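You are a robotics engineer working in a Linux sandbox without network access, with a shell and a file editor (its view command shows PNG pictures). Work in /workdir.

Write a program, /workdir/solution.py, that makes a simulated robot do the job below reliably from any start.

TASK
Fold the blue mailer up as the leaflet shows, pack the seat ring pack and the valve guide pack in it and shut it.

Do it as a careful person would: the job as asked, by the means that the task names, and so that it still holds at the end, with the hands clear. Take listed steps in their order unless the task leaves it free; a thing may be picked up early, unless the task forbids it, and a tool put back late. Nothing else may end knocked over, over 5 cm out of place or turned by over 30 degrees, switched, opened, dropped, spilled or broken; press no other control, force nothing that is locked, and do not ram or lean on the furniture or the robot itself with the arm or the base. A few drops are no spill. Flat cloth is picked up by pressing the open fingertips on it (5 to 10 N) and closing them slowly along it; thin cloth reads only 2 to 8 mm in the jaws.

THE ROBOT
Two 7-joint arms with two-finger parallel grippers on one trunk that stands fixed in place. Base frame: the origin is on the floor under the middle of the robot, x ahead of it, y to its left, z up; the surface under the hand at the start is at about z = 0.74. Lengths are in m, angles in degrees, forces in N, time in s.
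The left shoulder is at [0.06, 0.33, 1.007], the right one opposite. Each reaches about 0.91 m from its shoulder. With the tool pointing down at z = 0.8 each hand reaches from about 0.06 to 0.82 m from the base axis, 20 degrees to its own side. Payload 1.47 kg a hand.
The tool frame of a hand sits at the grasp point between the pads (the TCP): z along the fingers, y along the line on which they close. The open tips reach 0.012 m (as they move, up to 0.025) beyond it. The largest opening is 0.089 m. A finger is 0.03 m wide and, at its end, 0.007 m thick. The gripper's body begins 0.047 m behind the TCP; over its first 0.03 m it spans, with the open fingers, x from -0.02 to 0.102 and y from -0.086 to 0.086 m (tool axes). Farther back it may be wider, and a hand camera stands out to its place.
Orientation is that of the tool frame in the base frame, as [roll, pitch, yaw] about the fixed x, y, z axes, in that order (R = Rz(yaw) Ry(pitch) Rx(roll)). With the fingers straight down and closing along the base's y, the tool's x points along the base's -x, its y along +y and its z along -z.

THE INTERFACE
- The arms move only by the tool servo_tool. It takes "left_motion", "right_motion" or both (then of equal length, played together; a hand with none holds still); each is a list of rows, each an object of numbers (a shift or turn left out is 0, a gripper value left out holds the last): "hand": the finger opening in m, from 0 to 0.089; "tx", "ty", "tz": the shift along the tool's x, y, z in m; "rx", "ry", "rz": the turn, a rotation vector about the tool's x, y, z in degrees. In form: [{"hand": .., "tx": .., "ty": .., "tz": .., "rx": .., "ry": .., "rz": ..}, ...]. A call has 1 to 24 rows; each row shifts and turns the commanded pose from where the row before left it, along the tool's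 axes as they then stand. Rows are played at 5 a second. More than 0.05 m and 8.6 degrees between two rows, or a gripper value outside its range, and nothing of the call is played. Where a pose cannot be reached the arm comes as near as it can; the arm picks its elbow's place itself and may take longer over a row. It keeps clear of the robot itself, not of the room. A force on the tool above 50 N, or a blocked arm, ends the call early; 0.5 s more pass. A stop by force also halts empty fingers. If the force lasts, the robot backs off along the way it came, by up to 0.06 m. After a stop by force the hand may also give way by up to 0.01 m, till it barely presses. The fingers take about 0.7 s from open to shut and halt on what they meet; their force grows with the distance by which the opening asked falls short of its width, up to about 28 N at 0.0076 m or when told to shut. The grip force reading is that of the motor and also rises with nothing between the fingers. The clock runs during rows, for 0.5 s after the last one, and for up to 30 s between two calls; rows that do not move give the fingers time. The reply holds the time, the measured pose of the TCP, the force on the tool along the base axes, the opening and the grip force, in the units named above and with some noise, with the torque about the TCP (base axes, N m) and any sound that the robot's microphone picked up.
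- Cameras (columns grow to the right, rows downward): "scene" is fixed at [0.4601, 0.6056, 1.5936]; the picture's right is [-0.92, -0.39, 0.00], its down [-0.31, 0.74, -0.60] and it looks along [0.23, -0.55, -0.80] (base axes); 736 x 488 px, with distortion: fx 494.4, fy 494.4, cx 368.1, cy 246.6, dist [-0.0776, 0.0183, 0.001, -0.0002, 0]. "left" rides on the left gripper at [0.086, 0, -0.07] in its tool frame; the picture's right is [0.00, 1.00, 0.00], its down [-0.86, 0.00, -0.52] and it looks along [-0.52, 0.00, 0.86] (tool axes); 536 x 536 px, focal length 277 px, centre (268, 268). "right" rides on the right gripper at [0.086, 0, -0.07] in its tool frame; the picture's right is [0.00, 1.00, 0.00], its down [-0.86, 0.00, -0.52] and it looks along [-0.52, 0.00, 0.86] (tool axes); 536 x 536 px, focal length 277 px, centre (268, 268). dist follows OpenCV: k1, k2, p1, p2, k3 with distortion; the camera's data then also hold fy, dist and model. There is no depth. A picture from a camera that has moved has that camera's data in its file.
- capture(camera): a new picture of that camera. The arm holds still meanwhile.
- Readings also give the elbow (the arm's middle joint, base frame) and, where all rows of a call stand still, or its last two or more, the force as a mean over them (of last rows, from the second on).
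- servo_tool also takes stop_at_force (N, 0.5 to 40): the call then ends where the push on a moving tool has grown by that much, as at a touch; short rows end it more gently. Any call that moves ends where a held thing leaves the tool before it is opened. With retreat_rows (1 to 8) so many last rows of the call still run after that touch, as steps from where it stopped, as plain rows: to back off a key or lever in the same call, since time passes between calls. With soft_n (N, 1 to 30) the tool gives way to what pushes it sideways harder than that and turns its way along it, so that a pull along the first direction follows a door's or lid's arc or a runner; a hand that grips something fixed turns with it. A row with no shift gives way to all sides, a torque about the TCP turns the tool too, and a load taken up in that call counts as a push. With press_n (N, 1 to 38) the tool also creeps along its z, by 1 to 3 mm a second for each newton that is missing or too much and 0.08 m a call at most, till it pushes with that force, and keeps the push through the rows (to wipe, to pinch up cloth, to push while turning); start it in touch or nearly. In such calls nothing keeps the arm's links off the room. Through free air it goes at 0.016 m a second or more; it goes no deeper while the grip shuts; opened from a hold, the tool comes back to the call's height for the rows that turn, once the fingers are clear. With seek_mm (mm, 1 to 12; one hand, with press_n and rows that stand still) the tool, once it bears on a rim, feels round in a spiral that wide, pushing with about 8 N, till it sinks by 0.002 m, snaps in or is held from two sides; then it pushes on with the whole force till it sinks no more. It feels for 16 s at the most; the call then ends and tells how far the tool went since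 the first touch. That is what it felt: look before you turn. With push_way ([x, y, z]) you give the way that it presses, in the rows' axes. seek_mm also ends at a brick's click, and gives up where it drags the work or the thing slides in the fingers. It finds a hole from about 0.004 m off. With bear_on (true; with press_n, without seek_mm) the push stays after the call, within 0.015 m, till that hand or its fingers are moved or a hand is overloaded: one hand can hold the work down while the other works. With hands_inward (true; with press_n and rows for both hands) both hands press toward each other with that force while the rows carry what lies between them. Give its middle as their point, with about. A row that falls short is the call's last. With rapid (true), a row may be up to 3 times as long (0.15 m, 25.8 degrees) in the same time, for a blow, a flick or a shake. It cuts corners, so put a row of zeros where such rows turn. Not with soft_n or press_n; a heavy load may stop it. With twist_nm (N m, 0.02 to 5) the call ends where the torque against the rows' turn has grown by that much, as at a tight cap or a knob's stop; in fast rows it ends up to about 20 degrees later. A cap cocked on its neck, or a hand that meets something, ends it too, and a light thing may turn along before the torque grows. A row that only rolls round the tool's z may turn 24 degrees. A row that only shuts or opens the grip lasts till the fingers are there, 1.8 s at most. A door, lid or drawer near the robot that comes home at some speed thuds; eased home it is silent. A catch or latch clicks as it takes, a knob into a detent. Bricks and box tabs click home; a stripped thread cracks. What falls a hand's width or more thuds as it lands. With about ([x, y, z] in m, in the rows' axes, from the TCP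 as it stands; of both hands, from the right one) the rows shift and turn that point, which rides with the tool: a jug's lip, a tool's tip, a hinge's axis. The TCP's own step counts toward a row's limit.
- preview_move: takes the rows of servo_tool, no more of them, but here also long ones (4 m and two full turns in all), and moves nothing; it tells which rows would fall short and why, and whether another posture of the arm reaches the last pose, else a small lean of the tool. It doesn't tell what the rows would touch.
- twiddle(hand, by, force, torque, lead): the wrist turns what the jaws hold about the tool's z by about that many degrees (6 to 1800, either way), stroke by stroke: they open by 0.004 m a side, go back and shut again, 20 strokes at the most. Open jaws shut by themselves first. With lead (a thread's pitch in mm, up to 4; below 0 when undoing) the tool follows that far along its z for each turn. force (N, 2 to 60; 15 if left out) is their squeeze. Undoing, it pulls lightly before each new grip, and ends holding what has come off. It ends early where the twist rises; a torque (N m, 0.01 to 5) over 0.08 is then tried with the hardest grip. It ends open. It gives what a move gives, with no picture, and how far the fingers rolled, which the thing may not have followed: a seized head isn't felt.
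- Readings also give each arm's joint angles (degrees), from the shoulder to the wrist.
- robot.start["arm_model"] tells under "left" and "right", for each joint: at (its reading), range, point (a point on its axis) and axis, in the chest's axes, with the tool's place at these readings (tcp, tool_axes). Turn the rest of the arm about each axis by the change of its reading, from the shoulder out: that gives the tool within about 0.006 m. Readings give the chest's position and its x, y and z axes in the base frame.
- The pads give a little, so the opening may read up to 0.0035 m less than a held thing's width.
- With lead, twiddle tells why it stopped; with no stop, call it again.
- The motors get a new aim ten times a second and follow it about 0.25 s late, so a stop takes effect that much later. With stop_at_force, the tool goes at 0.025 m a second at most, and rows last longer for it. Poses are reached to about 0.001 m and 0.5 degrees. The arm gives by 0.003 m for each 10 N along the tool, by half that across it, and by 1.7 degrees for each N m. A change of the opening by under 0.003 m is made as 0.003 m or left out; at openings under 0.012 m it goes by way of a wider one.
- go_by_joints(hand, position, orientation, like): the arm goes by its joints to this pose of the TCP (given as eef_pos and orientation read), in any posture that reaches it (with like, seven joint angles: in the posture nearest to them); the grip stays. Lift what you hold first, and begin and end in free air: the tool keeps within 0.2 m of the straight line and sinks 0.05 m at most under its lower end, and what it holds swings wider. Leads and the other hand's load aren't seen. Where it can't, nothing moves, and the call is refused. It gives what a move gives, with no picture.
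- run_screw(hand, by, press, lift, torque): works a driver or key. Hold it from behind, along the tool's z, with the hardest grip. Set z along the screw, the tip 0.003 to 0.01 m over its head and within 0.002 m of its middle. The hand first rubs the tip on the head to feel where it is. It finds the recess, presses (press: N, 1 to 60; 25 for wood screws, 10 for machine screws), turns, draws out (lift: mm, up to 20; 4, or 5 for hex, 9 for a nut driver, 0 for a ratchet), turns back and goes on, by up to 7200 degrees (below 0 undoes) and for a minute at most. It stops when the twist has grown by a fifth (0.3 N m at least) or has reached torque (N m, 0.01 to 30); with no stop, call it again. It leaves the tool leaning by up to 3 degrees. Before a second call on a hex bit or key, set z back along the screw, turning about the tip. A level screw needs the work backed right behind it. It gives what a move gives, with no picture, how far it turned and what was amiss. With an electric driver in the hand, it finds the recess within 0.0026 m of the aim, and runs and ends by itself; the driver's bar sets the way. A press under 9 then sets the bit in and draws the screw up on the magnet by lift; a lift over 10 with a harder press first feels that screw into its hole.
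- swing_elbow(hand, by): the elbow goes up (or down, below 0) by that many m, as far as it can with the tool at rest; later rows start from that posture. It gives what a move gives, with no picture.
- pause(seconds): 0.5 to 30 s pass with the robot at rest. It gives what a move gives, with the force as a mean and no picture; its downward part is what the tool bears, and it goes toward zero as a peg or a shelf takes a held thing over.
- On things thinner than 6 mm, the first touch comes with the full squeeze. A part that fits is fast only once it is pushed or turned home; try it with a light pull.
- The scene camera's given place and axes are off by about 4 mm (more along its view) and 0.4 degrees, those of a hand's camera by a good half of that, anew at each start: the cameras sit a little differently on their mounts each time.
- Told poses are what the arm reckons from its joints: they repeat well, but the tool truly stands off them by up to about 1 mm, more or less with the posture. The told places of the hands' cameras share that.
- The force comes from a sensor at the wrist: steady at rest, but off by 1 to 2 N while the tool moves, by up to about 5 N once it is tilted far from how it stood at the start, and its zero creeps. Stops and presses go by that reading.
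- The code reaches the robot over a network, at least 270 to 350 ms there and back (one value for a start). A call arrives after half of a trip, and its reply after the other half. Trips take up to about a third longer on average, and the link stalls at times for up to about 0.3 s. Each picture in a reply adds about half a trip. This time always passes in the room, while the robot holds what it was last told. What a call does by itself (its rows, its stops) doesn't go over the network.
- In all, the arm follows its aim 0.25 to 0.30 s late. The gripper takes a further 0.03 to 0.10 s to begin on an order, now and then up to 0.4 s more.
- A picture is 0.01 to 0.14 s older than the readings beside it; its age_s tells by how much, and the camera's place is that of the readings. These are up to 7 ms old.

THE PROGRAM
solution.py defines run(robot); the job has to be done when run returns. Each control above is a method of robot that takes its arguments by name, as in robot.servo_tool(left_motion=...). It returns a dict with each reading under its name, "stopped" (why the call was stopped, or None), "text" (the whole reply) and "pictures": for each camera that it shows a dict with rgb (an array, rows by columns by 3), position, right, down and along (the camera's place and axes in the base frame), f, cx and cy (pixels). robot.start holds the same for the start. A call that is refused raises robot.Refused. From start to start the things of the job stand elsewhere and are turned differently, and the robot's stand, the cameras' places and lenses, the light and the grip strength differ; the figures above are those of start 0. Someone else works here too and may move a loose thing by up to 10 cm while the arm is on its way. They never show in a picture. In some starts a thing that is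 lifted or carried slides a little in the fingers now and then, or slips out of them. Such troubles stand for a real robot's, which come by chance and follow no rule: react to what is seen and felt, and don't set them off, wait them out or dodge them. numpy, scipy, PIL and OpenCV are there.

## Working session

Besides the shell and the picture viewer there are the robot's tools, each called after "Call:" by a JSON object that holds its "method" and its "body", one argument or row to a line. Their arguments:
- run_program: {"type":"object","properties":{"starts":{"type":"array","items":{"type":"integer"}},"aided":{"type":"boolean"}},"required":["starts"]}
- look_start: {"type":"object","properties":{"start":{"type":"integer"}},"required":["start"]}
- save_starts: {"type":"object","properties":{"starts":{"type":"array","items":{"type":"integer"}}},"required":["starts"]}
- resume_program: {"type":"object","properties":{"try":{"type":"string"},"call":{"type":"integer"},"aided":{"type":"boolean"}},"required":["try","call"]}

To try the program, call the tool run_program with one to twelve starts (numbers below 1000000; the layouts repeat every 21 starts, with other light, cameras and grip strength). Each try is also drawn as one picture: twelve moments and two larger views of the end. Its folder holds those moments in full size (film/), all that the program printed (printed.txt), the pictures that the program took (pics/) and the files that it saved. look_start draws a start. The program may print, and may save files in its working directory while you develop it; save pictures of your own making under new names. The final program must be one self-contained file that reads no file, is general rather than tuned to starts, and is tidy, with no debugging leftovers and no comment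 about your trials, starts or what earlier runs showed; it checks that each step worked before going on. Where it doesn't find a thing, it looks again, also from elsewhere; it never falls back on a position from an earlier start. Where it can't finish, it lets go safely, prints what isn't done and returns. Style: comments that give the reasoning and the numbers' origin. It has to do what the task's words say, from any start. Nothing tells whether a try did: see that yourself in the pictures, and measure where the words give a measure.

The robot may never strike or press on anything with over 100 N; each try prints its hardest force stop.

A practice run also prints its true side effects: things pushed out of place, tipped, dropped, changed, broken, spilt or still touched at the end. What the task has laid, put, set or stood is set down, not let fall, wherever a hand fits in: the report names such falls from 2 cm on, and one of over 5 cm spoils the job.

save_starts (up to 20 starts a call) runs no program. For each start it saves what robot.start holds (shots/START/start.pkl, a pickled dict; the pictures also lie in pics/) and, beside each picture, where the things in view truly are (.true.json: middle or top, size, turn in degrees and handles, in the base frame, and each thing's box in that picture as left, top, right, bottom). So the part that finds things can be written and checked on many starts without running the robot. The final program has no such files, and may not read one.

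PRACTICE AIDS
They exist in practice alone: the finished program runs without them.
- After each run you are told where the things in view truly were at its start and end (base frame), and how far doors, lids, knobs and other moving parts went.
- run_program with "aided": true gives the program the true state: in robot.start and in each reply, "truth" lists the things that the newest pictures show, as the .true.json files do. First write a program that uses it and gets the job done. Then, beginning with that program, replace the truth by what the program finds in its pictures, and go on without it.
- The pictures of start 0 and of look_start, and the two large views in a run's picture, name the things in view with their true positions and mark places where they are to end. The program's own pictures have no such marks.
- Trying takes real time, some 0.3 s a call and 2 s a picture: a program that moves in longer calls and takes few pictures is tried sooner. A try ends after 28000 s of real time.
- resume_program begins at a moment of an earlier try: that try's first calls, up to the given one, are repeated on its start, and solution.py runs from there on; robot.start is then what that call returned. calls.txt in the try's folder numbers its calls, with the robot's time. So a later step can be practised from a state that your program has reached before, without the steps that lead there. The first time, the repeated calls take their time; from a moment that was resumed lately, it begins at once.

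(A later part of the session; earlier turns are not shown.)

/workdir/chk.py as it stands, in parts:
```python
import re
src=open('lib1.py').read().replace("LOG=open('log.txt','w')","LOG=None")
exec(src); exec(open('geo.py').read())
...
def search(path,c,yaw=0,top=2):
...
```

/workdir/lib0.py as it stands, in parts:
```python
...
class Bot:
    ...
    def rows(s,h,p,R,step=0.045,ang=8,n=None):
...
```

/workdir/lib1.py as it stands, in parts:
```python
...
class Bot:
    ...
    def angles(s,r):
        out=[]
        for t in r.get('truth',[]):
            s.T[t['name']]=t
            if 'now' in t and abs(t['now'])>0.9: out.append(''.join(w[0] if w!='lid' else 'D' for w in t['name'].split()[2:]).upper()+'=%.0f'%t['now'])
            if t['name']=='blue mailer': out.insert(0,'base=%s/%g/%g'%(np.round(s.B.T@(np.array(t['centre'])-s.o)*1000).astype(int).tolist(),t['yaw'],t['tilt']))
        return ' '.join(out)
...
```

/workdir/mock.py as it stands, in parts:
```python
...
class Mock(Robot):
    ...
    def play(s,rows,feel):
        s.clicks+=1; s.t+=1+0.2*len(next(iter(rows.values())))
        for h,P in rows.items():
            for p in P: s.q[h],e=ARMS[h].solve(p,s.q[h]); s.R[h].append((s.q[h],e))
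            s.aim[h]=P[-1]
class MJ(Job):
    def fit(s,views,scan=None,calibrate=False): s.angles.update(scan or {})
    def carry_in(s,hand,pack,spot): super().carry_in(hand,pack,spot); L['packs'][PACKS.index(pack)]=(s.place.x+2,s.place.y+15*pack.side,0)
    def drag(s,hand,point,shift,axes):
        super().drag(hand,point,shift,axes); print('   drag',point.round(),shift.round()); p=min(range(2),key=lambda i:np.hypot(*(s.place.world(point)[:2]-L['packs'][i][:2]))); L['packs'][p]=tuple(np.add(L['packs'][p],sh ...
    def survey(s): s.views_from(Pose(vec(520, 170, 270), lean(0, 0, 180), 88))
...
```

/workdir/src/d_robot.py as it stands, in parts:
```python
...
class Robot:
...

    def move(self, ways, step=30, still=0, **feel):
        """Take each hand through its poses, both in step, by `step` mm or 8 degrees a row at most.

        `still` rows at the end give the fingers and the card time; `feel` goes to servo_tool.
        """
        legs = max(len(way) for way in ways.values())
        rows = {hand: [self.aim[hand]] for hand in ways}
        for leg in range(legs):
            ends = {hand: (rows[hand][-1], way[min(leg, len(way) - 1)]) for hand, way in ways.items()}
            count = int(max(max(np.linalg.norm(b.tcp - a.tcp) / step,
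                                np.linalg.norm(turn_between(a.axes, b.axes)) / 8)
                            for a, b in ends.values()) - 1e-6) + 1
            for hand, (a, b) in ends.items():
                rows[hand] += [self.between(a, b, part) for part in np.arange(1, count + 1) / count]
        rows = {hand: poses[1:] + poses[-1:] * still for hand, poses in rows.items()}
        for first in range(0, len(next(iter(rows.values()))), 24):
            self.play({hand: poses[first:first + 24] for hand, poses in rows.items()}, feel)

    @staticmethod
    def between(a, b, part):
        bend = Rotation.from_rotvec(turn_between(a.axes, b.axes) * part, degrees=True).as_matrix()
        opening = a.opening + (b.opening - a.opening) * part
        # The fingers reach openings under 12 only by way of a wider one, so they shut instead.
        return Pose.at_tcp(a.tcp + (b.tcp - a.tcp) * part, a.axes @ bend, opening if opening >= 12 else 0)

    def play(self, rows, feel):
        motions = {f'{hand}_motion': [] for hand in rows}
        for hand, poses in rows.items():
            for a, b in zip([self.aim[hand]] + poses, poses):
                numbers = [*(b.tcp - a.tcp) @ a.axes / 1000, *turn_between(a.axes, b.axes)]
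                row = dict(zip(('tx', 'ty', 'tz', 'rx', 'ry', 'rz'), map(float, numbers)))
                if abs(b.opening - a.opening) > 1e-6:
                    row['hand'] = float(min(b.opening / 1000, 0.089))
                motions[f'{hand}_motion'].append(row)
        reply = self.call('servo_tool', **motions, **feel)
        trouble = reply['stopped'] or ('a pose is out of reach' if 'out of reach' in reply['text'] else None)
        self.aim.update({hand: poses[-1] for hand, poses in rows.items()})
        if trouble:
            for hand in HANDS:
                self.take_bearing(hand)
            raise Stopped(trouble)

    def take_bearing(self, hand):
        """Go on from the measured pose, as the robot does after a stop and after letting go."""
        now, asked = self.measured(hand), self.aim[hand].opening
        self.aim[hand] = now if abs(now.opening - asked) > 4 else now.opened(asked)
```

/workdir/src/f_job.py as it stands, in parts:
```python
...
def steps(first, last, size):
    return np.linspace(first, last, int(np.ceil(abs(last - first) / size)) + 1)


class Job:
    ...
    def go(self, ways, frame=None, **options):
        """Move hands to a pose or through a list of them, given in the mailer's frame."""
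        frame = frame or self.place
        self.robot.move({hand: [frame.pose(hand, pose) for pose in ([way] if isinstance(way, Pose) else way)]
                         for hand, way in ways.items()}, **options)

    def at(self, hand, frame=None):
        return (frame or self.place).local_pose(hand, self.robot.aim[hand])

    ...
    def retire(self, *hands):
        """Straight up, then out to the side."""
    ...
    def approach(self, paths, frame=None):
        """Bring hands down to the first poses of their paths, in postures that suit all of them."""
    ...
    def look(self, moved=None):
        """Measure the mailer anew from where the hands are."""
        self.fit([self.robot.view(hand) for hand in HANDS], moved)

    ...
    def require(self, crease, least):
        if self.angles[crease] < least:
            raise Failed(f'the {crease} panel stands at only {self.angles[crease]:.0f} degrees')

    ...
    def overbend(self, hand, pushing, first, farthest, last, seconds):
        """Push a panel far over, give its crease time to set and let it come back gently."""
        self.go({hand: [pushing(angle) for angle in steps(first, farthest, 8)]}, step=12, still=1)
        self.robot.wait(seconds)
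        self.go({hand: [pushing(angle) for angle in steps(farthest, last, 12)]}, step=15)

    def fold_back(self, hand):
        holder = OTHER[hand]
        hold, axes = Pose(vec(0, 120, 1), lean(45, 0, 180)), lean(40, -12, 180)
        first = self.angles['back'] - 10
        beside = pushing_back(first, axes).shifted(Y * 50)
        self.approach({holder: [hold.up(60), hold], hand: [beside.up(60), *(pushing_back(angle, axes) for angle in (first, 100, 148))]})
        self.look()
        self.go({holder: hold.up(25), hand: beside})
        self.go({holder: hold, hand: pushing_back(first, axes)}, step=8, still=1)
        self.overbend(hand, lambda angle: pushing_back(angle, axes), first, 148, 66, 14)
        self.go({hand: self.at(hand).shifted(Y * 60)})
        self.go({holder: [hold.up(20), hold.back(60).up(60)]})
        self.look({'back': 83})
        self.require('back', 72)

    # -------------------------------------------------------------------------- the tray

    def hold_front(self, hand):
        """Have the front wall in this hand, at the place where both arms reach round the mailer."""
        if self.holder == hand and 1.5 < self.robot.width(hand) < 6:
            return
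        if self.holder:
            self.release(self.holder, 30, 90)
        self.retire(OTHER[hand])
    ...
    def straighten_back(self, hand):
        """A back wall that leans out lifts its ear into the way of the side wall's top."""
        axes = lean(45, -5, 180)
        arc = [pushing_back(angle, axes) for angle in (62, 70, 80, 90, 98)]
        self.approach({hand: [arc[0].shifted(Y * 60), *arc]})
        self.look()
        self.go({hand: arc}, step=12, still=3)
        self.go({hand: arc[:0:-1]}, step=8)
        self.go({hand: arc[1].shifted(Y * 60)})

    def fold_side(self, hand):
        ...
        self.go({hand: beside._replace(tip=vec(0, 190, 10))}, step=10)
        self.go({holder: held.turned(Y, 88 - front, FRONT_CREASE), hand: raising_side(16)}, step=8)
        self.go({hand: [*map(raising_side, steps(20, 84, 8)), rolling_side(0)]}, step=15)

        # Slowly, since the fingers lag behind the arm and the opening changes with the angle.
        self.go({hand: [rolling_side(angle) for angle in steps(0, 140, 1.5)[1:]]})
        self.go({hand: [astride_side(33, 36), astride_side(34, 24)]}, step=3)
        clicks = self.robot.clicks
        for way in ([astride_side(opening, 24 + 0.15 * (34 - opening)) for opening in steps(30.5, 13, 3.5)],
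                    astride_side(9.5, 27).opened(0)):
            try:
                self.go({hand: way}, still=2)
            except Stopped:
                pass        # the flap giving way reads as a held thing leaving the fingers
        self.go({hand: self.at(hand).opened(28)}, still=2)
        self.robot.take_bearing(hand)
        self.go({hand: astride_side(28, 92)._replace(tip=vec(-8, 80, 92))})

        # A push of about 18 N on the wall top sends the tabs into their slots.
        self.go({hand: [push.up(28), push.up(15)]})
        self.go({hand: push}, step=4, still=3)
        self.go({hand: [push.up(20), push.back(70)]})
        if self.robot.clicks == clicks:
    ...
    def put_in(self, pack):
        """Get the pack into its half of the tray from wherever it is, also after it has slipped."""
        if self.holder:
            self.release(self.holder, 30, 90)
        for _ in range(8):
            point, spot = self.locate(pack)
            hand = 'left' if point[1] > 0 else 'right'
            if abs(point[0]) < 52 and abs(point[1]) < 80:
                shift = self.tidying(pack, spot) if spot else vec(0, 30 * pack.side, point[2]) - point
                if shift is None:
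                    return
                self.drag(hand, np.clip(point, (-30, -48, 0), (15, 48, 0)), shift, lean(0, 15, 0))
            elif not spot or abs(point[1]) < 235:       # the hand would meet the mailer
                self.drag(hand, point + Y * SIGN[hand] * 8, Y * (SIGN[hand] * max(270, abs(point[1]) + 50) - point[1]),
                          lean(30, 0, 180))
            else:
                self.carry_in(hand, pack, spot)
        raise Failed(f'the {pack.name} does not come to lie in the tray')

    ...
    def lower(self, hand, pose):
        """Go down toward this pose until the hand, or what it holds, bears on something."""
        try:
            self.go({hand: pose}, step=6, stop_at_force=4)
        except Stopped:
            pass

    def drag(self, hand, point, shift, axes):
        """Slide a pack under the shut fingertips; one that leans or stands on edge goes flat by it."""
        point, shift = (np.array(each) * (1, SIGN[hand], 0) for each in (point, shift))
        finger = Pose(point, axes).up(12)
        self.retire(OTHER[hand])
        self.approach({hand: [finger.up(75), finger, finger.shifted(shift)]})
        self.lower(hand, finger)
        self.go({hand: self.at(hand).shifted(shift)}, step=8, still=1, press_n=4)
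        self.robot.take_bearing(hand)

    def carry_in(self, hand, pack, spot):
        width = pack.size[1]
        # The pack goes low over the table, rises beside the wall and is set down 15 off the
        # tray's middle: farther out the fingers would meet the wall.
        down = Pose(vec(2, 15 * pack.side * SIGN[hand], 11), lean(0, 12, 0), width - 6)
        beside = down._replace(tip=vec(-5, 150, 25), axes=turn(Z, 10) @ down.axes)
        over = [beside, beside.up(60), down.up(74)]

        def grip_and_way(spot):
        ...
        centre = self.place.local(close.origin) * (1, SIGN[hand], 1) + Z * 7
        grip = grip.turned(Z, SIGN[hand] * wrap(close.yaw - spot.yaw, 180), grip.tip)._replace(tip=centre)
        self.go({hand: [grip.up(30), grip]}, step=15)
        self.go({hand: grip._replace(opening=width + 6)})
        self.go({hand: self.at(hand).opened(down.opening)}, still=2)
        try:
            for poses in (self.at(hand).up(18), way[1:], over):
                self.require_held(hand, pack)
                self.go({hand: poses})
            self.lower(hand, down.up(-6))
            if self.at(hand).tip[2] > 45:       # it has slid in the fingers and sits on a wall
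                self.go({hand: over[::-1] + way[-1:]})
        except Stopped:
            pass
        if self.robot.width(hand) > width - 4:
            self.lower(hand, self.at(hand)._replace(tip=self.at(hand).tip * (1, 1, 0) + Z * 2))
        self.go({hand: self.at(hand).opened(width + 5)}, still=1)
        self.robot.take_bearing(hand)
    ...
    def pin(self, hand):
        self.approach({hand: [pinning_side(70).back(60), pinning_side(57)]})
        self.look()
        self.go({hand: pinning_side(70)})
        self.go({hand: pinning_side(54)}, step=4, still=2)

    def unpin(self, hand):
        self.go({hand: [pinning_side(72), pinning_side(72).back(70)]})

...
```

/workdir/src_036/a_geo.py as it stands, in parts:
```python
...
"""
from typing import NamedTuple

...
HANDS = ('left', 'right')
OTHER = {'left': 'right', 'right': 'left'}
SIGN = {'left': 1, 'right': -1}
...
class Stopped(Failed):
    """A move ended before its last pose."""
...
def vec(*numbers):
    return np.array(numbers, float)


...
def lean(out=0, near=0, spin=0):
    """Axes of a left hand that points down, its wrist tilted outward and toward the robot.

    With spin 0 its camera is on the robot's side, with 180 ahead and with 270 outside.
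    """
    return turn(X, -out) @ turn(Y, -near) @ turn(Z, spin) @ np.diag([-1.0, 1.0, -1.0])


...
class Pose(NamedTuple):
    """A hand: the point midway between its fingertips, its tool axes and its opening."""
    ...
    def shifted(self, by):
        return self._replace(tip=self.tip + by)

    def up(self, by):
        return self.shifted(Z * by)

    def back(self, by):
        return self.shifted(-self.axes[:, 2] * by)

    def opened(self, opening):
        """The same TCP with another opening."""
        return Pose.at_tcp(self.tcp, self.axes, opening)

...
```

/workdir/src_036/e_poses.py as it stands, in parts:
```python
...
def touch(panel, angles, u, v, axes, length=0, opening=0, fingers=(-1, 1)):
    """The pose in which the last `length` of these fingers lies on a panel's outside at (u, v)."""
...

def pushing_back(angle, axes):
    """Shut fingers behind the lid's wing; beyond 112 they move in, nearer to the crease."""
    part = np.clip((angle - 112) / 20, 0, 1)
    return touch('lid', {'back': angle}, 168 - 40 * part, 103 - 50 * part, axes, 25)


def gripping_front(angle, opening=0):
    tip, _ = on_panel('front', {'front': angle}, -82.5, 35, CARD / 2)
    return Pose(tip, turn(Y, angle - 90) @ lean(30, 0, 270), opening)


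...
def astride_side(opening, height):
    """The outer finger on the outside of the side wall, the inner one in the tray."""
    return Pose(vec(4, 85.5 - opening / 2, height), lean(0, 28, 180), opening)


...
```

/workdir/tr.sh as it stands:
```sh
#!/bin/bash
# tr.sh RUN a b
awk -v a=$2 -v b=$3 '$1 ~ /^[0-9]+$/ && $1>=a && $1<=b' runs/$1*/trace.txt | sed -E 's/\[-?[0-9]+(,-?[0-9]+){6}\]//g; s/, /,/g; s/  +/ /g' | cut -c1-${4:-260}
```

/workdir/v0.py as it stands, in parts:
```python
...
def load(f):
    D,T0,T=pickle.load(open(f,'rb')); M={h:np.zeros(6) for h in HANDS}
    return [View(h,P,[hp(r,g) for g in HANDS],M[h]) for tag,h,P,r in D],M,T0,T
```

```bash
cd /workdir && sed -i 's#runs/$1\*/trace.txt#runs/$1/trace.txt#' tr.sh && ./tr.sh 037_start1 263 278 230; ./tr.sh 037_start3 267 296 250 | grep -v "retire"
```

```text
263 t600 fold_side L [-56.9,39.2,45.5] w2.9 [0.8,-0.3,0.2] R [-0.3,-226.3,13.7] w0.0 [-0.6,-1.6,0.6] B [0.4,-0.9] 0/8 RI=58 RT=43 RFE=89 RO=50 RBE=87 back=79 front=79 LBE=86 LFE=91 LO=4
264 t601 fold_side R [0.6,-190.2,9.6] w0.0 [-0.3,-1.5,0.7] B [0.4,0.1] 0/8 RI=58 RT=43 RFE=89 RO=50 RBE=87 back=79 front=79 LBE=86 LFE=91 LO=5
265 t603 fold_side L [-51.0,34.5,31.4] w2.9 [0.7,0.4,0.7] R [-0.2,-190.6,16.6] w0.0 [-0.5,-1.6,0.4] B [1.4,-0.9] 0/0 RI=58 RT=43 RFE=89 RO=50 RBE=87 back=78 front=92 LBE=86 LFE=91
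266 t606 fold_side R [4.0,-107.7,86.7] w45.4 [-0.5,-2.3,0.7] B [1.4,-0.9] 0/0 RI=58 RT=43 RFE=89 RO=50 RBE=87 back=78 front=92 LBE=86 LFE=91
267 t612 fold_side R [5.3,-84.3,77.6] w43.9 [0.3,-4.6,4.3] B [1.4,0.1] 0/0 RI=59 RT=53 RFE=89 RO=68 RBE=94 back=78 front=92 LBE=86 LFE=91
268 t618 fold_side R [6.2,-78.5,61.3] w47.9 [1.8,-4.2,5.4] B [1.4,0.1] 0/0 RI=59 RT=52 RFE=89 RO=75 RBE=87 back=78 front=93 LBE=86 LFE=91
269 t623 fold_side R [5.1,-77.2,54.9] w38.5 [0.4,-4.7,5.7] B [1.4,-0.9] 0/0 RI=67 RT=48 RFE=89 RO=80 RBE=91 back=78 front=92 LBE=86 LFE=91
270 t628 fold_side R [5.8,-70.3,53.6] w35.3 [-2.1,-3.5,18.3] B [1.4,-0.9] 0/0 RI=93 RT=32 RFE=100 RO=91 RBE=106 back=80 front=92 LBE=86 LFE=91
271 t631 fold_side L [-51.5,36.5,31.1] w3.2 [-3.2,4.6,0.2] R [10.3,-74.3,31.4] w40.0 [5.7,-7.6,10.2] B [1.4,1.1] -1/0 RI=99 RT=63 RFE=96 RO=91 RBE=92 back=81 front=92 LBE=86 LFE=91
272 t633 fold_side R [5.7,-78.9,30.0] w29.9 [2.8,-0.2,5.0] B [0.4,-1.9] -1/0 RI=109 RT=64 RFE=92 RO=90 RBE=91 back=81 front=92 LBE=86 LFE=91
273 t635 fold_side R [5.6,-79.6,30.0] w29.9 [2.5,0.4,4.7] B [0.4,-1.9] -1/0 RI=109 RT=65 RFE=92 RO=90 RBE=91 back=81 front=92 LBE=86 LFE=91
274 t637 fold_side R [5.2,-78.3,33.0] w32.8 [-1.1,-0.6,4.1] B [1.4,-1.9] -1/0 RI=102 RT=66 RFE=92 RO=90 RBE=90 back=81 front=92 LBE=86 LFE=91
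275 t639 fold_side R [-9.0,-83.5,86.3] w28.1 [-0.4,-0.9,0.0] B [1.4,-0.9] 0/0 RI=63 RT=43 RFE=92 RO=52 RBE=86 back=80 front=92 LBE=86 LFE=91
276 t640 fold_side R [-0.4,-83.0,67.6] w0.0 [-1.0,-1.0,2.2] B [1.4,-0.9] 0/0 RI=70 RT=47 RFE=92 RO=51 RBE=86 back=80 front=92 LBE=86 LFE=91
277 t643 fold_side R [-0.4,-78.4,67.0] w0.0 [-5.4,-0.7,24.4] B [1.4,-0.9] 0/0 RI=70 RT=47 RFE=92 RO=55 RBE=98 back=80 front=92 LBE=86 LFE=91
278 t644 fold_side R [-25.2,-96.9,115.0] w0.0 [-0.6,-1.0,-0.1] B [1.4,-0.9] 0/0 RI=63 RT=43 RFE=92 RO=50 RBE=86 back=80 front=92 LBE=86 LFE=91
269 t617 approach L [17.5,339.8,270.0] w87.9 [-0.2,-0.1,0.0] B [-0.4,-0.2] 0/0
270 t619 approach L [18.8,338.6,67.5] w72.3 [0.0,0.0,0.1] B [-0.4,-0.2] 0/0
272 t622 carry_in L [18.5,340.5,7.4] w72.3 [-0.1,-0.1,-0.1] B [-0.4,-0.2] 0/0 S [18.0,339.0,8.0] -152/0 V [11.0,-253.0,8.0] 140/0
273 t623 carry_in L [17.9,340.9,6.2] w48.4 [-0.1,-0.1,-0.2] B [-0.4,-0.2] 0/0 S [18.0,339.0,8.0] -152/0 V [11.0,-253.0,8.0] 140/0
274 t625 carry_in L [17.9,341.0,6.1] w42.1 [0.0,-0.1,-0.4] B [-0.4,-0.2] 0/0 S [17.0,340.0,8.0] -151/0 V [11.0,-253.0,8.0] 140/0
275 t626 carry_in L [18.2,340.6,24.1] w42.1 [-0.4,-0.0,-1.0] B [-0.4,-0.2] 0/0 S [17.0,340.0,26.0] -151/0 V [11.0,-253.0,8.0] 140/0
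276 t628 carry_in L [-60.6,255.2,26.0] w42.1 [-0.0,0.1,-0.9] B [-0.4,-0.2] 0/0 S [-61.0,255.0,28.0] -160/0 V [11.0,-253.0,8.0] 140/0
277 t631 carry_in L [2.3,15.0,84.2] w42.1 [0.0,-0.2,-0.9] B [-0.4,-0.2] 0/0 S [2.0,15.0,86.0] -180/0 V [11.0,-253.0,8.0] 140/0
278 t636 carry_in L [2.4,14.8,8.9] w42.1 [0.0,-0.4,0.4] B [-0.4,-1.2] 0/0 S [2.0,14.0,11.0] 180/0 V [11.0,-253.0,8.0] 140/0
279 t637 carry_in L [2.3,14.9,8.8] w42.1 [-0.2,-0.0,0.3] B [0.6,-1.2] 0/0 S [2.0,14.0,11.0] 180/0 V [11.0,-253.0,8.0] 140/0
280 t639 carry_in L [2.2,14.9,9.5] w47.3 [-0.1,-0.2,-0.1] B [0.6,-1.2] 0/0 S [2.0,14.0,11.0] 180/0 V [11.0,-253.0,8.0] 140/0
281 t640 carry_in L [2.4,15.2,74.5] w47.3 [-0.1,-0.1,-0.4] B [0.6,-1.2] 0/0 S [2.0,14.0,11.0] 180/0 V [11.0,-253.0,8.0] 140/0
284 t650 approach L [-74.5,1.1,253.9] w47.3 [-0.4,0.2,-0.4] B [0.6,-1.2] 0/0
285 t652 approach L [-75.4,-1.0,265.9] w88.4 [-0.3,0.2,-0.6] B [0.6,-1.2] 0/0
289 t661 approach L [-1.5,16.3,276.7] w88.4 [-0.1,0.1,-0.3] B [0.1,-0.6] 0/0
290 t662 approach L [0.9,16.0,86.6] w0.0 [0.2,-0.2,-0.1] B [0.1,-0.6] 0/0
291 t666 drag L [0.6,16.0,22.4] w0.0 [-0.2,-0.2,0.3] B [1.2,-1.6] 0/0 S [3.0,13.0,11.0] 180/0 V [10.0,-253.0,8.0] 140/0
292 t668 drag L [3.7,41.1,22.3] w0.0 [1.1,-1.3,3.4] B [4.1,23.4] 0/0 S [6.0,38.0,11.0] 180/0 V [10.0,-253.0,8.0] 140/0
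295 t678 approach L [-75.4,1.1,253.5] w0.0 [-0.2,-0.0,-0.7] B [4.1,23.4] 0/0
296 t680 approach L [-74.8,-1.2,264.5] w88.4 [-0.2,0.2,-0.4] B [4.1,23.4] 0/0
```

```bash
cd /workdir && python3 - <<'E'
p='src/e_poses.py'; s=open(p).read()
a=s.index("def pushing_back"); b=s.index("def gripping_front")
s=s[:a]+'''def pushing_back(angle, out=40, near=-12):
    """Shut fingers behind the lid's wing; once they press from above, they move onto the wall itself."""
    u, v, less = (np.interp(angle, [112, 128, 142], values) for values in ([168, 128, 94], [103, 53, 45], [0, 8, 15]))
    return touch('lid', {'back': angle}, u, v, lean(out - less, near, 180), 25)


'''+s[b:]
open(p,'w').write(s)

p='src/f_job.py'; s=open(p).read()
old=s[s.index("    def fold_back"):s.index("    # -------------------------------------------------------------------------- the tray")]
new='''    def fold_back(self, hand):
        holder = OTHER[hand]
        hold = Pose(vec(0, 120, -2), lean(45, 0, 180))      # about 20 N; at 10 the blank swivels
        first = self.angles['back'] - 10
        beside = pushing_back(first).shifted(Y * 50)
        self.approach({holder: [hold.up(60), hold], hand: [beside.up(60), *map(pushing_back, (first, 100, 150))]})
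        self.look()
        self.go({holder: hold.up(25), hand: beside})
        self.go({holder: hold, hand: pushing_back(first)}, step=8, still=1)
        self.overbend(hand, pushing_back, first, 155, 70, 20)
        self.go({hand: self.at(hand).shifted(Y * 60)})
        self.go({holder: [hold.up(20), hold.back(60).up(60)]})
        self.look({'back': 88})
        self.require('back', 72)

'''
s=s.replace(old,new)
s=s.replace("""        axes = lean(45, -5, 180)
        arc = [pushing_back(angle, axes) for angle in (62, 70, 80, 90, 98)]
""","""        arc = [pushing_back(angle, 45, -5) for angle in (62, 70, 80, 90, 98)]
""")
old=s[s.index("        for way in ([astride_side(opening, 24"):s.index("        self.go({hand: self.at(hand).opened(28)}")]
new='''        self.go({hand: [astride_side(opening, 24 + 0.15 * (34 - opening)) for opening in steps(30.5, 13, 3.5)]}, still=2)
        self.go({hand: astride_side(9.5, 27).opened(0)}, still=2)
'''
s=s.replace(old,new)
s=s.replace("""                self.go({hand: poses})
            self.lower(hand, down.up(-6))""","""                self.go({hand: poses}, holding=True)
            self.lower(hand, down.up(-6))""")
old=s[s.index("    def drag"):s.index("    def carry_in")]
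new='''    def drag(self, hand, point, shift, axes, pinned=False):
        """Slide a pack under the shut fingertips; one that leans or stands on edge goes flat by it."""
        point, shift = (np.array(each) * (1, SIGN[hand], 0) for each in (point, shift))
        finger = Pose(point, axes).up(12)
        self.retire(*HANDS)
        if pinned:      # else the mailer would slide along
            self.pin(OTHER[hand])
        self.approach({hand: [finger.up(75), finger, finger.shifted(shift)]})
        self.lower(hand, finger)
        self.go({hand: self.at(hand).shifted(shift)}, step=8, still=1, press_n=4)
        self.robot.take_bearing(hand)
        self.go({hand: self.at(hand).up(65)}, step=20)
        if pinned:
            self.unpin(OTHER[hand])

'''
s=s.replace(old,new)
s=s.replace("shift, lean(0, 15, 0))","shift, lean(0, 15, 0), pinned=True)")
open(p,'w').write(s)

p='src/d_robot.py'; s=open(p).read()
s=s.replace("""    def move(self, ways, step=30, still=0, **feel):""","""    def move(self, ways, step=30, still=0, holding=False, **feel):""")
s=s.replace("""        `still` rows at the end give the fingers and the card time; `feel` goes to servo_tool.
""","""        `still` rows at the end give the fingers and the card time; `feel` goes to servo_tool.
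        Card that gives way between the fingers ends a call like a lost load. Unless a hand is
        `holding` something, the rest of the rows are played then.
""")
old=s[s.index("        for first in range(0, len(next"):s.index("    @staticmethod\n    def between")]
new='''        done = 0
        while done < len(next(iter(rows.values()))):
            played, trouble = self.play({hand: poses[done:done + 24] for hand, poses in rows.items()}, feel)
            if trouble and (holding or 'left the tool' not in trouble):
                raise Stopped(trouble)
            done += played

'''
s=s.replace(old,new)
s=s.replace("""    def play(self, rows, feel):
""","""    def play(self, rows, feel):
        \"\"\"One call of servo_tool: how many of its rows were played, and what ended it early.\"\"\"
""")
old=s[s.index("        self.aim.update({hand: poses[-1]"):s.index("    def take_bearing")]
new='''        stop = re.search(r'stopped in row (\\d+)', reply['text'])
        played = min(len(poses), max(1, int(stop[1]))) if stop else len(poses)
        self.aim.update({hand: poses[played - 1] for hand, poses in rows.items()})
        if trouble:
            for hand in HANDS:
                self.take_bearing(hand)
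        return played, trouble

'''
s=s.replace(old,new)
open(p,'w').write(s)
p='src/a_geo.py'; s=open(p).read()
s=s.replace("from typing import NamedTuple","import re\nfrom typing import NamedTuple")
open(p,'w').write(s)
p='mock.py'; s=open(p).read()
s=s.replace("""            s.aim[h]=P[-1]
""","""            s.aim[h]=P[-1]
        return len(P),None
""").replace("def drag(s,hand,point,shift,axes):","def drag(s,hand,point,shift,axes,**k):").replace("super().drag(hand,point,shift,axes)","super().drag(hand,point,shift,axes,**k)")
open(p,'w').write(s)
E
grep -h "stopped" runs/0*/log.txt runs/0*/printed.txt 2>/dev/null | sed -E 's/[0-9]+/N/g' | cut -c1-170 | sort | uniq -c | sort -rn | head; python3 mock.py 11; python3 mk.py from=037_start11:4 tries=1
```

```text
     11    ! N stopped in row N (left hand): the force on the tool changed by as much as was asked; the commanded pose now lies on the row's line, as far along as the tool got
      8 stopped None
      7 dict_keys(['stopped', 'text', 'taken', 'truth', 'pictures'])
      6    ! stopped in row N (right hand): the force on the tool changed by as much as was asked; the commanded pose now lies on the row's line, as far along as the tool got
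      3    ! N stopped in row N (right hand): the held thing left the tool; the commanded pose is now the measured one
      2 dict_keys(['stopped', 'text', 't', 'left_eef_pos', 'left_orientation', 'left_ft_force', 'left_ft_torque', 'left_width', 'left_gripper_force', 'left_joint angles', 'left_e
      2    ! the right forearm leant on something, up to N N | stops so far: N | stopped in row N (right hand): the arm was blocked (forearm on something outside); the commanded 
      1 {'stopped': None, 'text': '', 't': N.N, 'truth': '', 'pictures': '', 'arm_model': ''}
      1 Not done, from packing the seat ring pack on: stopped in row N (left hand): the held thing left the tool; the commanded pose is now the measured one.
      1   FAILED: stopped in row N (right hand): the held thing left the tool; the commanded pose is now the measured one
layout 11 {'mailer': (557.0, -120.0, 30.0), 'edge': 380, 'packs': [(600.0, 276.0, 117.0), (608.0, -404.0, 81.0)]} -14
   fold_front <module> left 57..73 -26..17 -9..0 137..153 -99..-53 30..55 -173..-116 miss 0 margin 2 elbow y 207
   fold_side <module> left -8..30 8..39 0..48 83..135 47..156 -58..73 -132..-29 miss 0 margin 19 elbow y 203
   hop approach hold_front left [  -5.   23.   48.   83.  156.  -59. -132.] [  1. -15.   0. 124.  21.  71.  64.] low 265 far 722 miss 0
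   fold_side <module> right -10..28 9..37 0..51 85..136 47..156 -58..74 -133..-29 miss 0 margin 18 elbow y 212
   hop locate put_in right [ -10.   22.   51.   85.  157.  -58. -134.] [  1. -15.   0. 124.  21.  71.  64.] low 265 far 721 miss 0
   drag [ 2. 15.  0.] [ 0. 28.  0.]
  time 867
/workdir/runs/037_start11/state_04.pkl call 83
```

Call:
{"method": "resume_program", "body": {
  "try": "037_start11",
  "call": 83,
  "aided": true
}}

```text
start 11: the program ran to its end; ended at 1103 s after 429 calls; force stops 0; side effects: none; picture: runs/038_start11/film.png
truly, at the start (base frame, m): blue mailer middle [0.557, -0.12, 0.741], turned -60.0 degrees; seat ring pack middle [0.6, 0.276, 0.748], turned 117.0 degrees; blue mailer inside top [0.561, -0.118, 0.743], turned -60.0 degrees; valve guide pack middle [0.608, -0.404, 0.748], turned 81.0 degrees; blue mailer left inner wall middle [0.47, 0.033, 0.741], turned to 0.0 degrees (shut 90.0, open 0.0); blue mailer left wall top middle [0.486, 0.005, 0.741], turned to 0.0 degrees (shut 90.0, open 0.0); blue mailer left outer wall middle [0.502, -0.023, 0.741], turned to -0.0 degrees (shut 90.0, open 0.0); blue mailer left back ear middle [0.576, 0.009, 0.741], turned to 0.0 degrees (shut 90.0, open 0.0); blue mailer left front ear middle [0.437, -0.071, 0.741], turned to -0.0 degrees (shut 90.0, open 0.0); blue mailer left lid wing middle [0.652, 0.041, 0.741], turned to 0.0 degrees (shut 90.0, open 0.0); blue mailer back wall middle [0.628, -0.08, 0.741], turned to -0.0 degrees (shut 90.0, open 0.0); blue mailer front wall middle [0.487, -0.161, 0.741], turned to 0.0 degrees (shut 90.0, open 0.0); blue mailer lid middle [0.698, -0.041, 0.741], turned to -0.0 degrees (shut 90.0, open 0.0)
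truly, at the end (base frame, m): blue mailer middle [0.555, -0.002, 0.741], turned -92.0 degrees; seat ring pack middle [0.559, 0.032, 0.751], turned -9.0 degrees; blue mailer inside top [0.559, -0.002, 0.743], turned -92.0 degrees; valve guide pack middle [0.559, -0.018, 0.751], turned 174.0 degrees; blue mailer right lid wing middle [0.605, -0.096, 0.851], turned to 0.4 degrees (shut 90.0, open 0.0); blue mailer left lid wing middle [0.61, 0.09, 0.851], turned to 1.1 degrees (shut 90.0, open 0.0); blue mailer right wall top middle [0.553, -0.082, 0.8], turned to 84.2 degrees (shut 90.0, open 0.0); blue mailer left wall top middle [0.558, 0.079, 0.8], turned to 82.3 degrees (shut 90.0, open 0.0); blue mailer tuck flap middle [0.607, -0.003, 0.927], turned to -0.0 degrees (shut 90.0, open 0.0); blue mailer left front ear middle [0.528, 0.079, 0.769], turned to 89.5 degrees (shut 90.0, open 0.0); blue mailer right outer wall middle [0.553, -0.085, 0.771], turned to 89.5 degrees (shut 90.0, open 0.0); blue mailer left outer wall middle [0.558, 0.082, 0.771], turned to 89.6 degrees (shut 90.0, open 0.0); blue mailer left inner wall middle [0.557, 0.075, 0.772], turned to 96.9 degrees (shut 90.0, open 0.0); blue mailer left back ear middle [0.587, 0.078, 0.769], turned to 89.5 degrees (shut 90.0, open 0.0); blue mailer lid middle [0.608, -0.003, 0.85], turned to 0.6 degrees (shut 90.0, open 0.0); blue mailer front wall middle [0.503, 0.0, 0.77], turned to 89.7 degrees (shut 90.0, open 0.0)
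truly, parts that move: blue mailer left inner wall turns from 90 (shut) to 0 (open) degrees: 0 at the start, 0 to 109.1 on the way, 96.9 at the end; blue mailer left wall top turns from 90 (shut) to 0 (open) degrees: 0 at the start, 0 to 98.3 on the way, 82.3 at the end; blue mailer left outer wall turns from 90 (shut) to 0 (open) degrees: -0 at the start, -0 to 90.5 on the way, 89.6 at the end; blue mailer left back ear turns from 90 (shut) to 0 (open) degrees: 0 at the start, -26.7 to 151.8 on the way, 89.5 at the end; blue mailer left front ear turns from 90 (shut) to 0 (open) degrees: -0 at the start, -4.4 to 154 on the way, 89.5 at the end; blue mailer left lid wing turns from 90 (shut) to 0 (open) degrees: 0 at the start, 0 to 6.5 on the way, 1.1 at the end; blue mailer back wall turns from 90 (shut) to 0 (open) degrees: -0 at the start, -0 to 147.3 on the way, 89.7 at the end; blue mailer front wall turns from 90 (shut) to 0 (open) degrees: 0 at the start, 0 to 136.9 on the way, 89.7 at the end
Not done, from packing the valve guide pack on: the valve guide pack does not come to lie in the tray.
```

```bash
cd /workdir; cut -c1-170 runs/038_start11/log.txt; ./tr.sh 038_start11 92 100 220
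```

```text
STEP 4 the back wall call 83 t182
  fit 91 fold_back  361/377 err [-1.0, 1.9] 0.7 back=36 front=81
  fit 101 fold_back  377/424 err [-0.3, 0.6] -0.2 back=89 front=82
STEP 5 the right back ear call 101 t244
  fit 109 hold_front  297/338 err [-0.1, 0.4] -0.5 back=88 front=81
  fit 117 fold_ear  159/184 err [-2.5, -0.5] 0.8 back=87 front=82(84)
  fit 124 fold_ear  198/205 err [-0.3, 1.5] 0.2 back=77 front=84 RBE=86
STEP 6 the right front ear call 124 t294
  fit 130 fold_ear  164/189 err [1.8, 1.9] -0.2 back=75 front=85 RBE=86
  fit 137 fold_ear  242/268 err [0.7, 1.4] 0.1 back=77 front=85 RBE=86 RFE=91
STEP 7 the left back ear call 137 t325
  fit 147 hold_front  374/406 err [-0.2, 0.2] 0.0 back=77 front=82 RBE=86 RFE=91
  fit 155 fold_ear  147/164 err [-1.1, 0.5] 0.4 back=78 front=84 RBE=86 RFE=91
  fit 162 fold_ear  179/181 err [-0.9, -0.8] 0.3 back=75 front=84 RBE=86 RFE=91 LBE=89
STEP 8 the left front ear call 162 t376
  fit 168 fold_ear  173/174 err [-0.3, -0.3] 0.0 back=74 front=85 RBE=86 RFE=91 LBE=89
  fit 175 fold_ear  229/235 err [-0.7, -0.7] 0.2 back=75 front=85 RBE=86 RFE=91 LBE=89 LFE=90
STEP 9 the left side wall call 175 t407
  fit 181 straighten_back  203/209 err [-1.0, -0.3] 0.4 back=76 front=84 RBE=86 RFE=91 LBE=89 LFE=90
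  fit 190 fold_side  215/218 err [-1.2, -0.4] 0.2 back=87 front=84 RBE=86 RFE=91 LBE=89 LFE=90
   ! 205 heard: click, click
  fit 208 fold_side  144/155 err [-0.2, -0.2] 0.2 RBE=86 RFE=91 lid=-2(1) tuck=1
STEP 10 the right side wall call 208 t487
  fit 218 hold_front  321/329 err [-1.0, -1.1] 0.0 RBE=86 RFE=91 lid=-2(1) tuck=3(-0)
  fit 226 fold_side  172/176 err [0.1, -0.3] 0.1 RBE=86 RFE=91 lid=-2 tuck=3(-0)
   ! 241 heard: click, click
  fit 244 fold_side  120/129 err [0.9, 1.3] 0.7 lid=1 tuck=0
STEP 11 packing the seat ring pack call 244 t565
  fit 254 locate  324/350 err [-0.2, 0.6] 0.3 lid=1 tuck=-1
  locate 254 seat ring pack [49.2, 277.1, 0.0] 117.0 true S [50.0, 278.0, 8.0] 117/0
   ! 263 stopped in row 11 (left hand): the held thing left the tool; the commanded pose is now the measured one
  fit 271 locate  323/349 err [-0.2, 0.6] 0.3 lid=1 tuck=-1
  locate 271 seat ring pack [-13.7, 264.5, 0.0] 60.8 true S [-14.0, 265.0, 8.0] 61/0
   ! 282 stopped in row 14 (left hand): the force on the tool changed by as much as was asked; the commanded pose now lies on the row's line, as far along as the tool got
   ! 283 stopped in row 2 (left hand): the force on the tool changed by as much as was asked; the commanded pose now lies on the row's line, as far along as the tool got
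  fit 291 locate  321/347 err [-0.0, 0.1] 0.3 lid=1 tuck=-1
  locate 291 seat ring pack [-0.1, 15.0, 0.0] 180.0 true S [-1.0, 15.0, 11.0] 0/0
  fit 296 pin  289/301 err [-0.0, 0.4] 0.3 lid=1 tuck=-1
   ! 301 stopped in row 13 (left hand): the force on the tool changed by as much as was asked; the commanded pose now lies on the row's line, as far along as the tool got
  fit 312 locate  321/347 err [-0.6, 0.4] 0.1 lid=1 tuck=-1
  locate 312 seat ring pack [1.6, 34.0, 0.0] 172.5 true S [1.0, 33.0, 11.0] -8/0
  fit 317 pin  287/296 err [-0.8, 0.9] 0.1 lid=1 tuck=-1
   ! 322 stopped in row 13 (left hand): the force on the tool changed by as much as was asked; the commanded pose now lies on the row's line, as far along as the tool got
  fit 333 locate  327/353 err [-0.1, 1.1] 0.0 lid=1 tuck=-1
  locate 333 seat ring pack [2.8, 34.0, 0.0] 171.8 true S [3.0, 34.0, 11.0] -8/0
STEP 12 packing the valve guide pack call 333 t745
  fit 338 locate  303/326 err [-1.3, 0.4] -0.1 lid=1 tuck=-0
  locate 344 valve guide pack [56.8, -404.2, 0.0] 81.0 true V [55.0, -404.0, 8.0] 81/0
   ! 356 stopped in row 12 (right hand): the force on the tool changed by as much as was asked; the commanded pose now lies on the row's line, as far along as the tool go
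   ! 357 stopped in row 2 (right hand): the force on the tool changed by as much as was asked; the commanded pose now lies on the row's line, as far along as the tool got
  fit 365 locate  298/323 err [-0.9, 0.1] -0.2 lid=1 tuck=-0
  locate 365 valve guide pack [3.1, -29.9, 17.0] None true V [1.0, -17.0, 11.0] 176/0
  fit 370 pin  295/306 err [0.5, 0.1] -0.0 lid=1 tuck=-0
   ! 375 stopped in row 13 (right hand): the force on the tool changed by as much as was asked; the commanded pose now lies on the row's line, as far along as the tool go
  fit 386 locate  322/345 err [-1.5, 0.3] 0.1 lid=1 tuck=-0
  locate 386 valve guide pack [3.9, -29.5, 17.0] None true V [2.0, -17.0, 11.0] 176/0
  fit 391 pin  304/315 err [-0.4, 0.3] 0.2 lid=1 tuck=-0
   ! 396 stopped in row 13 (right hand): the force on the tool changed by as much as was asked; the commanded pose now lies on the row's line, as far along as the tool go
  fit 407 locate  322/347 err [-0.9, 0.3] 0.3 lid=1 tuck=-1
  locate 407 valve guide pack [4.0, -29.6, 17.0] None true V [1.0, -17.0, 11.0] 176/0
  fit 412 pin  311/324 err [0.0, 0.7] 0.4 lid=1 tuck=-1
   ! 417 stopped in row 13 (right hand): the force on the tool changed by as much as was asked; the commanded pose now lies on the row's line, as far along as the tool go
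  fit 428 locate  317/340 err [-1.5, -0.6] -0.5 lid=1 tuck=-0
  locate 428 valve guide pack [3.9, -29.5, 17.0] None true V [2.0, -18.0, 11.0] 176/0
  fit 433 pin  319/330 err [-0.4, -0.3] -0.4 lid=1 tuck=-1
   ! 438 stopped in row 13 (right hand): the force on the tool changed by as much as was asked; the commanded pose now lies on the row's line, as far along as the tool go
  fit 449 locate  319/344 err [-1.1, -0.6] -0.2 lid=1 tuck=-1
  locate 449 valve guide pack [3.9, -29.5, 17.0] None true V [1.0, -18.0, 11.0] 175/0
  fit 454 pin  317/328 err [-0.2, -0.1] -0.1 lid=1 tuck=-1
   ! 459 stopped in row 13 (right hand): the force on the tool changed by as much as was asked; the commanded pose now lies on the row's line, as far along as the tool go
  fit 470 locate  319/344 err [-1.6, -0.2] 0.0 lid=1 tuck=-0
  locate 470 valve guide pack [4.1, -29.6, 17.0] None true V [2.0, -17.0, 11.0] 175/0
  fit 475 pin  316/328 err [-0.7, 0.1] 0.2 lid=1 tuck=-1
   ! 480 stopped in row 13 (right hand): the force on the tool changed by as much as was asked; the commanded pose now lies on the row's line, as far along as the tool go
  fit 491 locate  312/337 err [-1.1, -0.2] 0.2 lid=1 tuck=-0
  locate 491 valve guide pack [4.3, -29.4, 17.0] None true V [1.0, -17.0, 11.0] 175/0
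  fit 496 pin  346/358 err [-0.2, 0.3] 0.3 lid=1 tuck=-1
   ! 501 stopped in row 13 (right hand): the force on the tool changed by as much as was asked; the commanded pose now lies on the row's line, as far along as the tool go
  FAILED: the valve guide pack does not come to lie in the tray
  clear_hands 504 None
END 512 t1103
92 t203 fold_back L [170.6,153.7,25.4] w0.0 [0.6,-0.1,0.2] R [0.3,-119.8,23.2] w0.0 [-0.3,-0.2,0.1] B [-1.0,1.9] 1/0 front=81 back=35
93 t206 fold_back L [169.6,102.8,24.4] w0.0 [0.1,0.0,-0.3] R [1.0,-119.2,5.4] w0.0 [-5.7,-1.4,17.4] B [-0.0,1.9] 1/0 front=81 back=35
94 t212 overbend L [25.9,95.7,108.0] w0.0 [1.2,0.6,0.0] R [1.2,-119.0,5.4] w0.0 [-5.1,-0.8,17.3] B [-0.0,1.9] 1/0 front=81 lid=5 back=35 LW=6
95 t215 overbend L [25.7,44.3,34.0] w0.0 [4.0,0.8,12.4] R [1.3,-119.0,5.4] w0.0 [-4.6,-0.7,16.7] B [-0.0,1.9] 1/0 front=81 RBE=-7 back=141 LBE=-7
96 t236 overbend L [22.5,44.0,29.3] w0.0 [2.4,0.5,7.1] R [1.6,-119.0,5.6] w0.0 [-3.9,-0.7,16.2] B [-0.0,1.9] 1/0 front=81 RBE=-27 back=147 LBE=-27
97 t241 overbend L [110.4,102.9,102.3] w0.0 [0.1,0.0,-0.1] R [1.7,-118.9,5.7] w0.0 [-4.4,-1.0,17.2] B [-0.0,1.9] 1/0 front=81 RBE=-13 back=88 LBE=-13
98 t242 fold_back L [110.1,163.0,102.7] w0.0 [0.2,-0.2,-0.3] R [1.8,-118.9,5.6] w0.0 [-4.5,-1.8,17.0] B [-0.0,1.9] 1/0 front=81 RBE=-13 back=88 LBE=-13
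99 t244 fold_back R [-0.4,-162.6,100.1] w0.0 [-0.3,-0.0,0.2] B [-0.0,1.9] 1/0 front=81 RBE=-13 back=88 LBE=-13
```

```bash
cd /workdir && ./tr.sh 038_start11 258 265 250; ./tr.sh 038_start11 297 304 250;  ./tr.sh 038_start11 321 324 250; ./tr.sh 038_start11 355 359 250; ./tr.sh 038_start11 374 377 250; python3 - <<'E'
import pickle,numpy as np,cv2
ims=[]
for n in (291,333,365):
    d=pickle.load(open(f'/workdir/runs/038_start11/fit_{n:03d}.pkl','rb')); ims.append(d['views'][0][4])
cv2.imwrite('/workdir/pics/a.png',np.hstack(ims)[...,::-1])
E
```

```text
259 t596 carry_in L [50.8,277.1,8.3] w72.0 [0.1,-0.1,0.1] B [-0.2,0.6] 0/0 RT=84 RI=95 S [50.0,278.0,8.0] 117/0 V [61.0,-402.0,8.0] 81/0
260 t598 carry_in L [50.4,277.1,7.5] w48.0 [-0.1,0.1,-0.1] B [-0.2,0.6] 0/0 RT=84 RI=95 S [50.0,278.0,8.0] 117/0 V [61.0,-402.0,8.0] 81/0
261 t600 carry_in L [50.4,277.2,6.8] w41.9 [0.0,0.0,-0.1] B [-0.2,0.6] 0/0 RT=84 RI=95 S [51.0,278.0,8.0] 116/0 V [61.0,-402.0,8.0] 81/0
262 t601 carry_in L [50.9,277.1,25.3] w41.9 [-0.2,0.1,-0.6] B [-0.2,0.6] 0/0 RT=84 RI=95 S [51.0,278.0,26.0] 116/0 V [61.0,-402.0,8.0] 81/0
263 t604 carry_in L [-36.0,259.8,26.0] w35.2 [-0.2,-0.2,0.1] B [-0.2,0.6] 0/0 RT=84 RI=95 S [-13.0,265.0,8.0] 61/0 V [61.0,-402.0,8.0] 81/0
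264 t606 carry_in L [-36.5,259.9,27.0] w47.4 [-0.1,-0.1,-0.1] B [-0.2,0.6] 0/0 RT=84 RI=95 S [-13.0,265.0,8.0] 61/0 V [61.0,-402.0,8.0] 81/0
265 t607 carry_in L [-37.0,259.4,92.6] w47.4 [-0.1,0.1,-0.2] B [-0.2,0.6] 0/0 RT=84 RI=95 S [-13.0,265.0,8.0] 61/0 V [61.0,-402.0,8.0] 81/0
297 t670 pin R [4.7,-87.6,64.3] w16.3 [0.2,0.9,0.4] B [-0.0,0.4] 0/0 RT=84 RI=95
298 t672 pin R [5.4,-86.9,53.3] w17.3 [-3.7,-0.7,10.2] B [-0.1,1.4] 0/0 RT=84 RI=95
299 t677 approach L [-3.1,14.7,276.3] w87.0 [-0.3,-0.0,0.0] R [5.8,-86.8,53.4] w17.3 [-2.6,-0.3,9.6] B [-0.1,1.4] 0/0 RT=84 RI=95
300 t678 approach L [0.8,15.1,87.6] w0.0 [-0.2,-0.1,0.3] R [5.8,-86.8,53.3] w17.3 [-3.2,-0.6,10.2] B [-0.1,1.4] 0/0 RT=84 RI=95
301 t682 drag L [-1.2,16.0,22.9] w0.0 [-0.5,0.3,0.9] B [-0.1,1.4] 0/0 RT=84 RI=95 S [-0.0,15.0,11.0] 0/0 V [60.0,-401.0,8.0] 81/0
302 t684 drag L [2.5,43.0,23.1] w0.0 [-0.1,-0.6,3.1] B [-0.1,1.4] 0/0 RT=84 RI=95 S [2.0,34.0,11.0] -8/0 V [60.0,-401.0,8.0] 81/0
303 t685 drag L [2.3,43.6,86.8] w0.0 [-0.1,0.1,-0.1] B [-0.1,1.4] 0/0 RT=84 RI=95 S [2.0,34.0,11.0] -8/0 V [60.0,-401.0,8.0] 81/0
304 t687 unpin R [4.5,-133.7,117.7] w16.3 [0.3,0.7,0.4] B [-0.1,1.4] 0/0 RT=84 RI=95
321 t722 approach L [1.4,33.7,86.8] w0.0 [-0.3,-0.0,-0.2] R [5.4,-86.8,53.5] w17.3 [-1.7,-0.1,8.7] B [0.2,0.9] 0/0 RT=84 RI=95
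322 t726 drag L [1.1,33.5,22.9] w0.0 [0.0,-0.1,0.1] B [0.2,0.9] 0/0 RT=84 RI=95 S [2.0,34.0,11.0] -8/0 V [58.0,-402.0,8.0] 81/0
323 t727 drag L [3.3,36.0,22.7] w0.0 [-0.8,-1.1,4.6] B [0.2,0.9] 0/0 RT=84 RI=95 S [3.0,35.0,11.0] -8/0 V [58.0,-402.0,8.0] 81/0
324 t729 drag L [2.8,37.7,85.0] w0.0 [-0.2,-0.2,-0.1] B [0.2,1.9] 0/0 RT=84 RI=95 S [3.0,35.0,11.0] -8/0 V [58.0,-402.0,8.0] 81/0
355 t784 carry_in R [1.4,-15.3,84.3] w49.9 [0.2,0.3,-0.6] B [-1.3,0.4] -0/0 RT=84 RI=95 S [2.0,33.0,11.0] -8/0 V [1.0,-16.0,87.0] 180/0
356 t788 carry_in R [0.7,-14.8,24.7] w49.9 [-0.1,0.5,0.7] B [-1.3,0.4] -0/0 RT=84 RI=95 S [2.0,33.0,11.0] -8/0 V [1.0,-16.0,27.0] 180/0
357 t789 carry_in R [0.9,-14.9,24.6] w49.9 [0.1,0.8,0.0] B [-0.3,0.4] -0/0 RT=84 RI=95 S [2.0,34.0,11.0] -8/0 V [1.0,-16.0,27.0] 180/0
358 t791 carry_in R [0.8,-15.2,25.4] w54.4 [-0.1,0.5,0.5] B [-0.3,0.4] -0/0 RT=84 RI=95 S [2.0,34.0,11.0] -8/0 V [2.0,-17.0,11.0] 176/0
359 t792 carry_in R [0.8,-15.0,89.9] w54.4 [0.0,0.3,0.1] B [-0.3,0.4] -0/0 RT=84 RI=95 S [2.0,34.0,11.0] -8/0 V [2.0,-17.0,11.0] 176/0
374 t823 approach L [5.9,86.9,54.5] w17.3 [-2.5,0.9,9.1] R [4.6,-30.6,88.0] w0.0 [0.1,-0.0,0.2] B [0.5,0.1] -0/0 RT=84 RI=95
375 t826 drag R [3.4,-29.4,24.0] w0.0 [0.1,0.3,0.5] B [0.5,0.1] -0/0 RT=84 RI=95 S [4.0,34.0,11.0] -8/0 V [3.0,-17.0,11.0] 176/0
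376 t828 drag R [2.6,-29.7,24.1] w0.0 [2.3,0.1,4.2] B [0.5,0.1] -0/0 RT=84 RI=95 S [4.0,34.0,11.0] -8/0 V [3.0,-17.0,11.0] 176/0
377 t830 drag R [0.7,-28.8,86.2] w0.0 [-0.1,0.2,0.4] B [0.5,0.1] -0/0 RT=84 RI=95 S [4.0,34.0,11.0] -8/0 V [3.0,-17.0,11.0] 176/0
```

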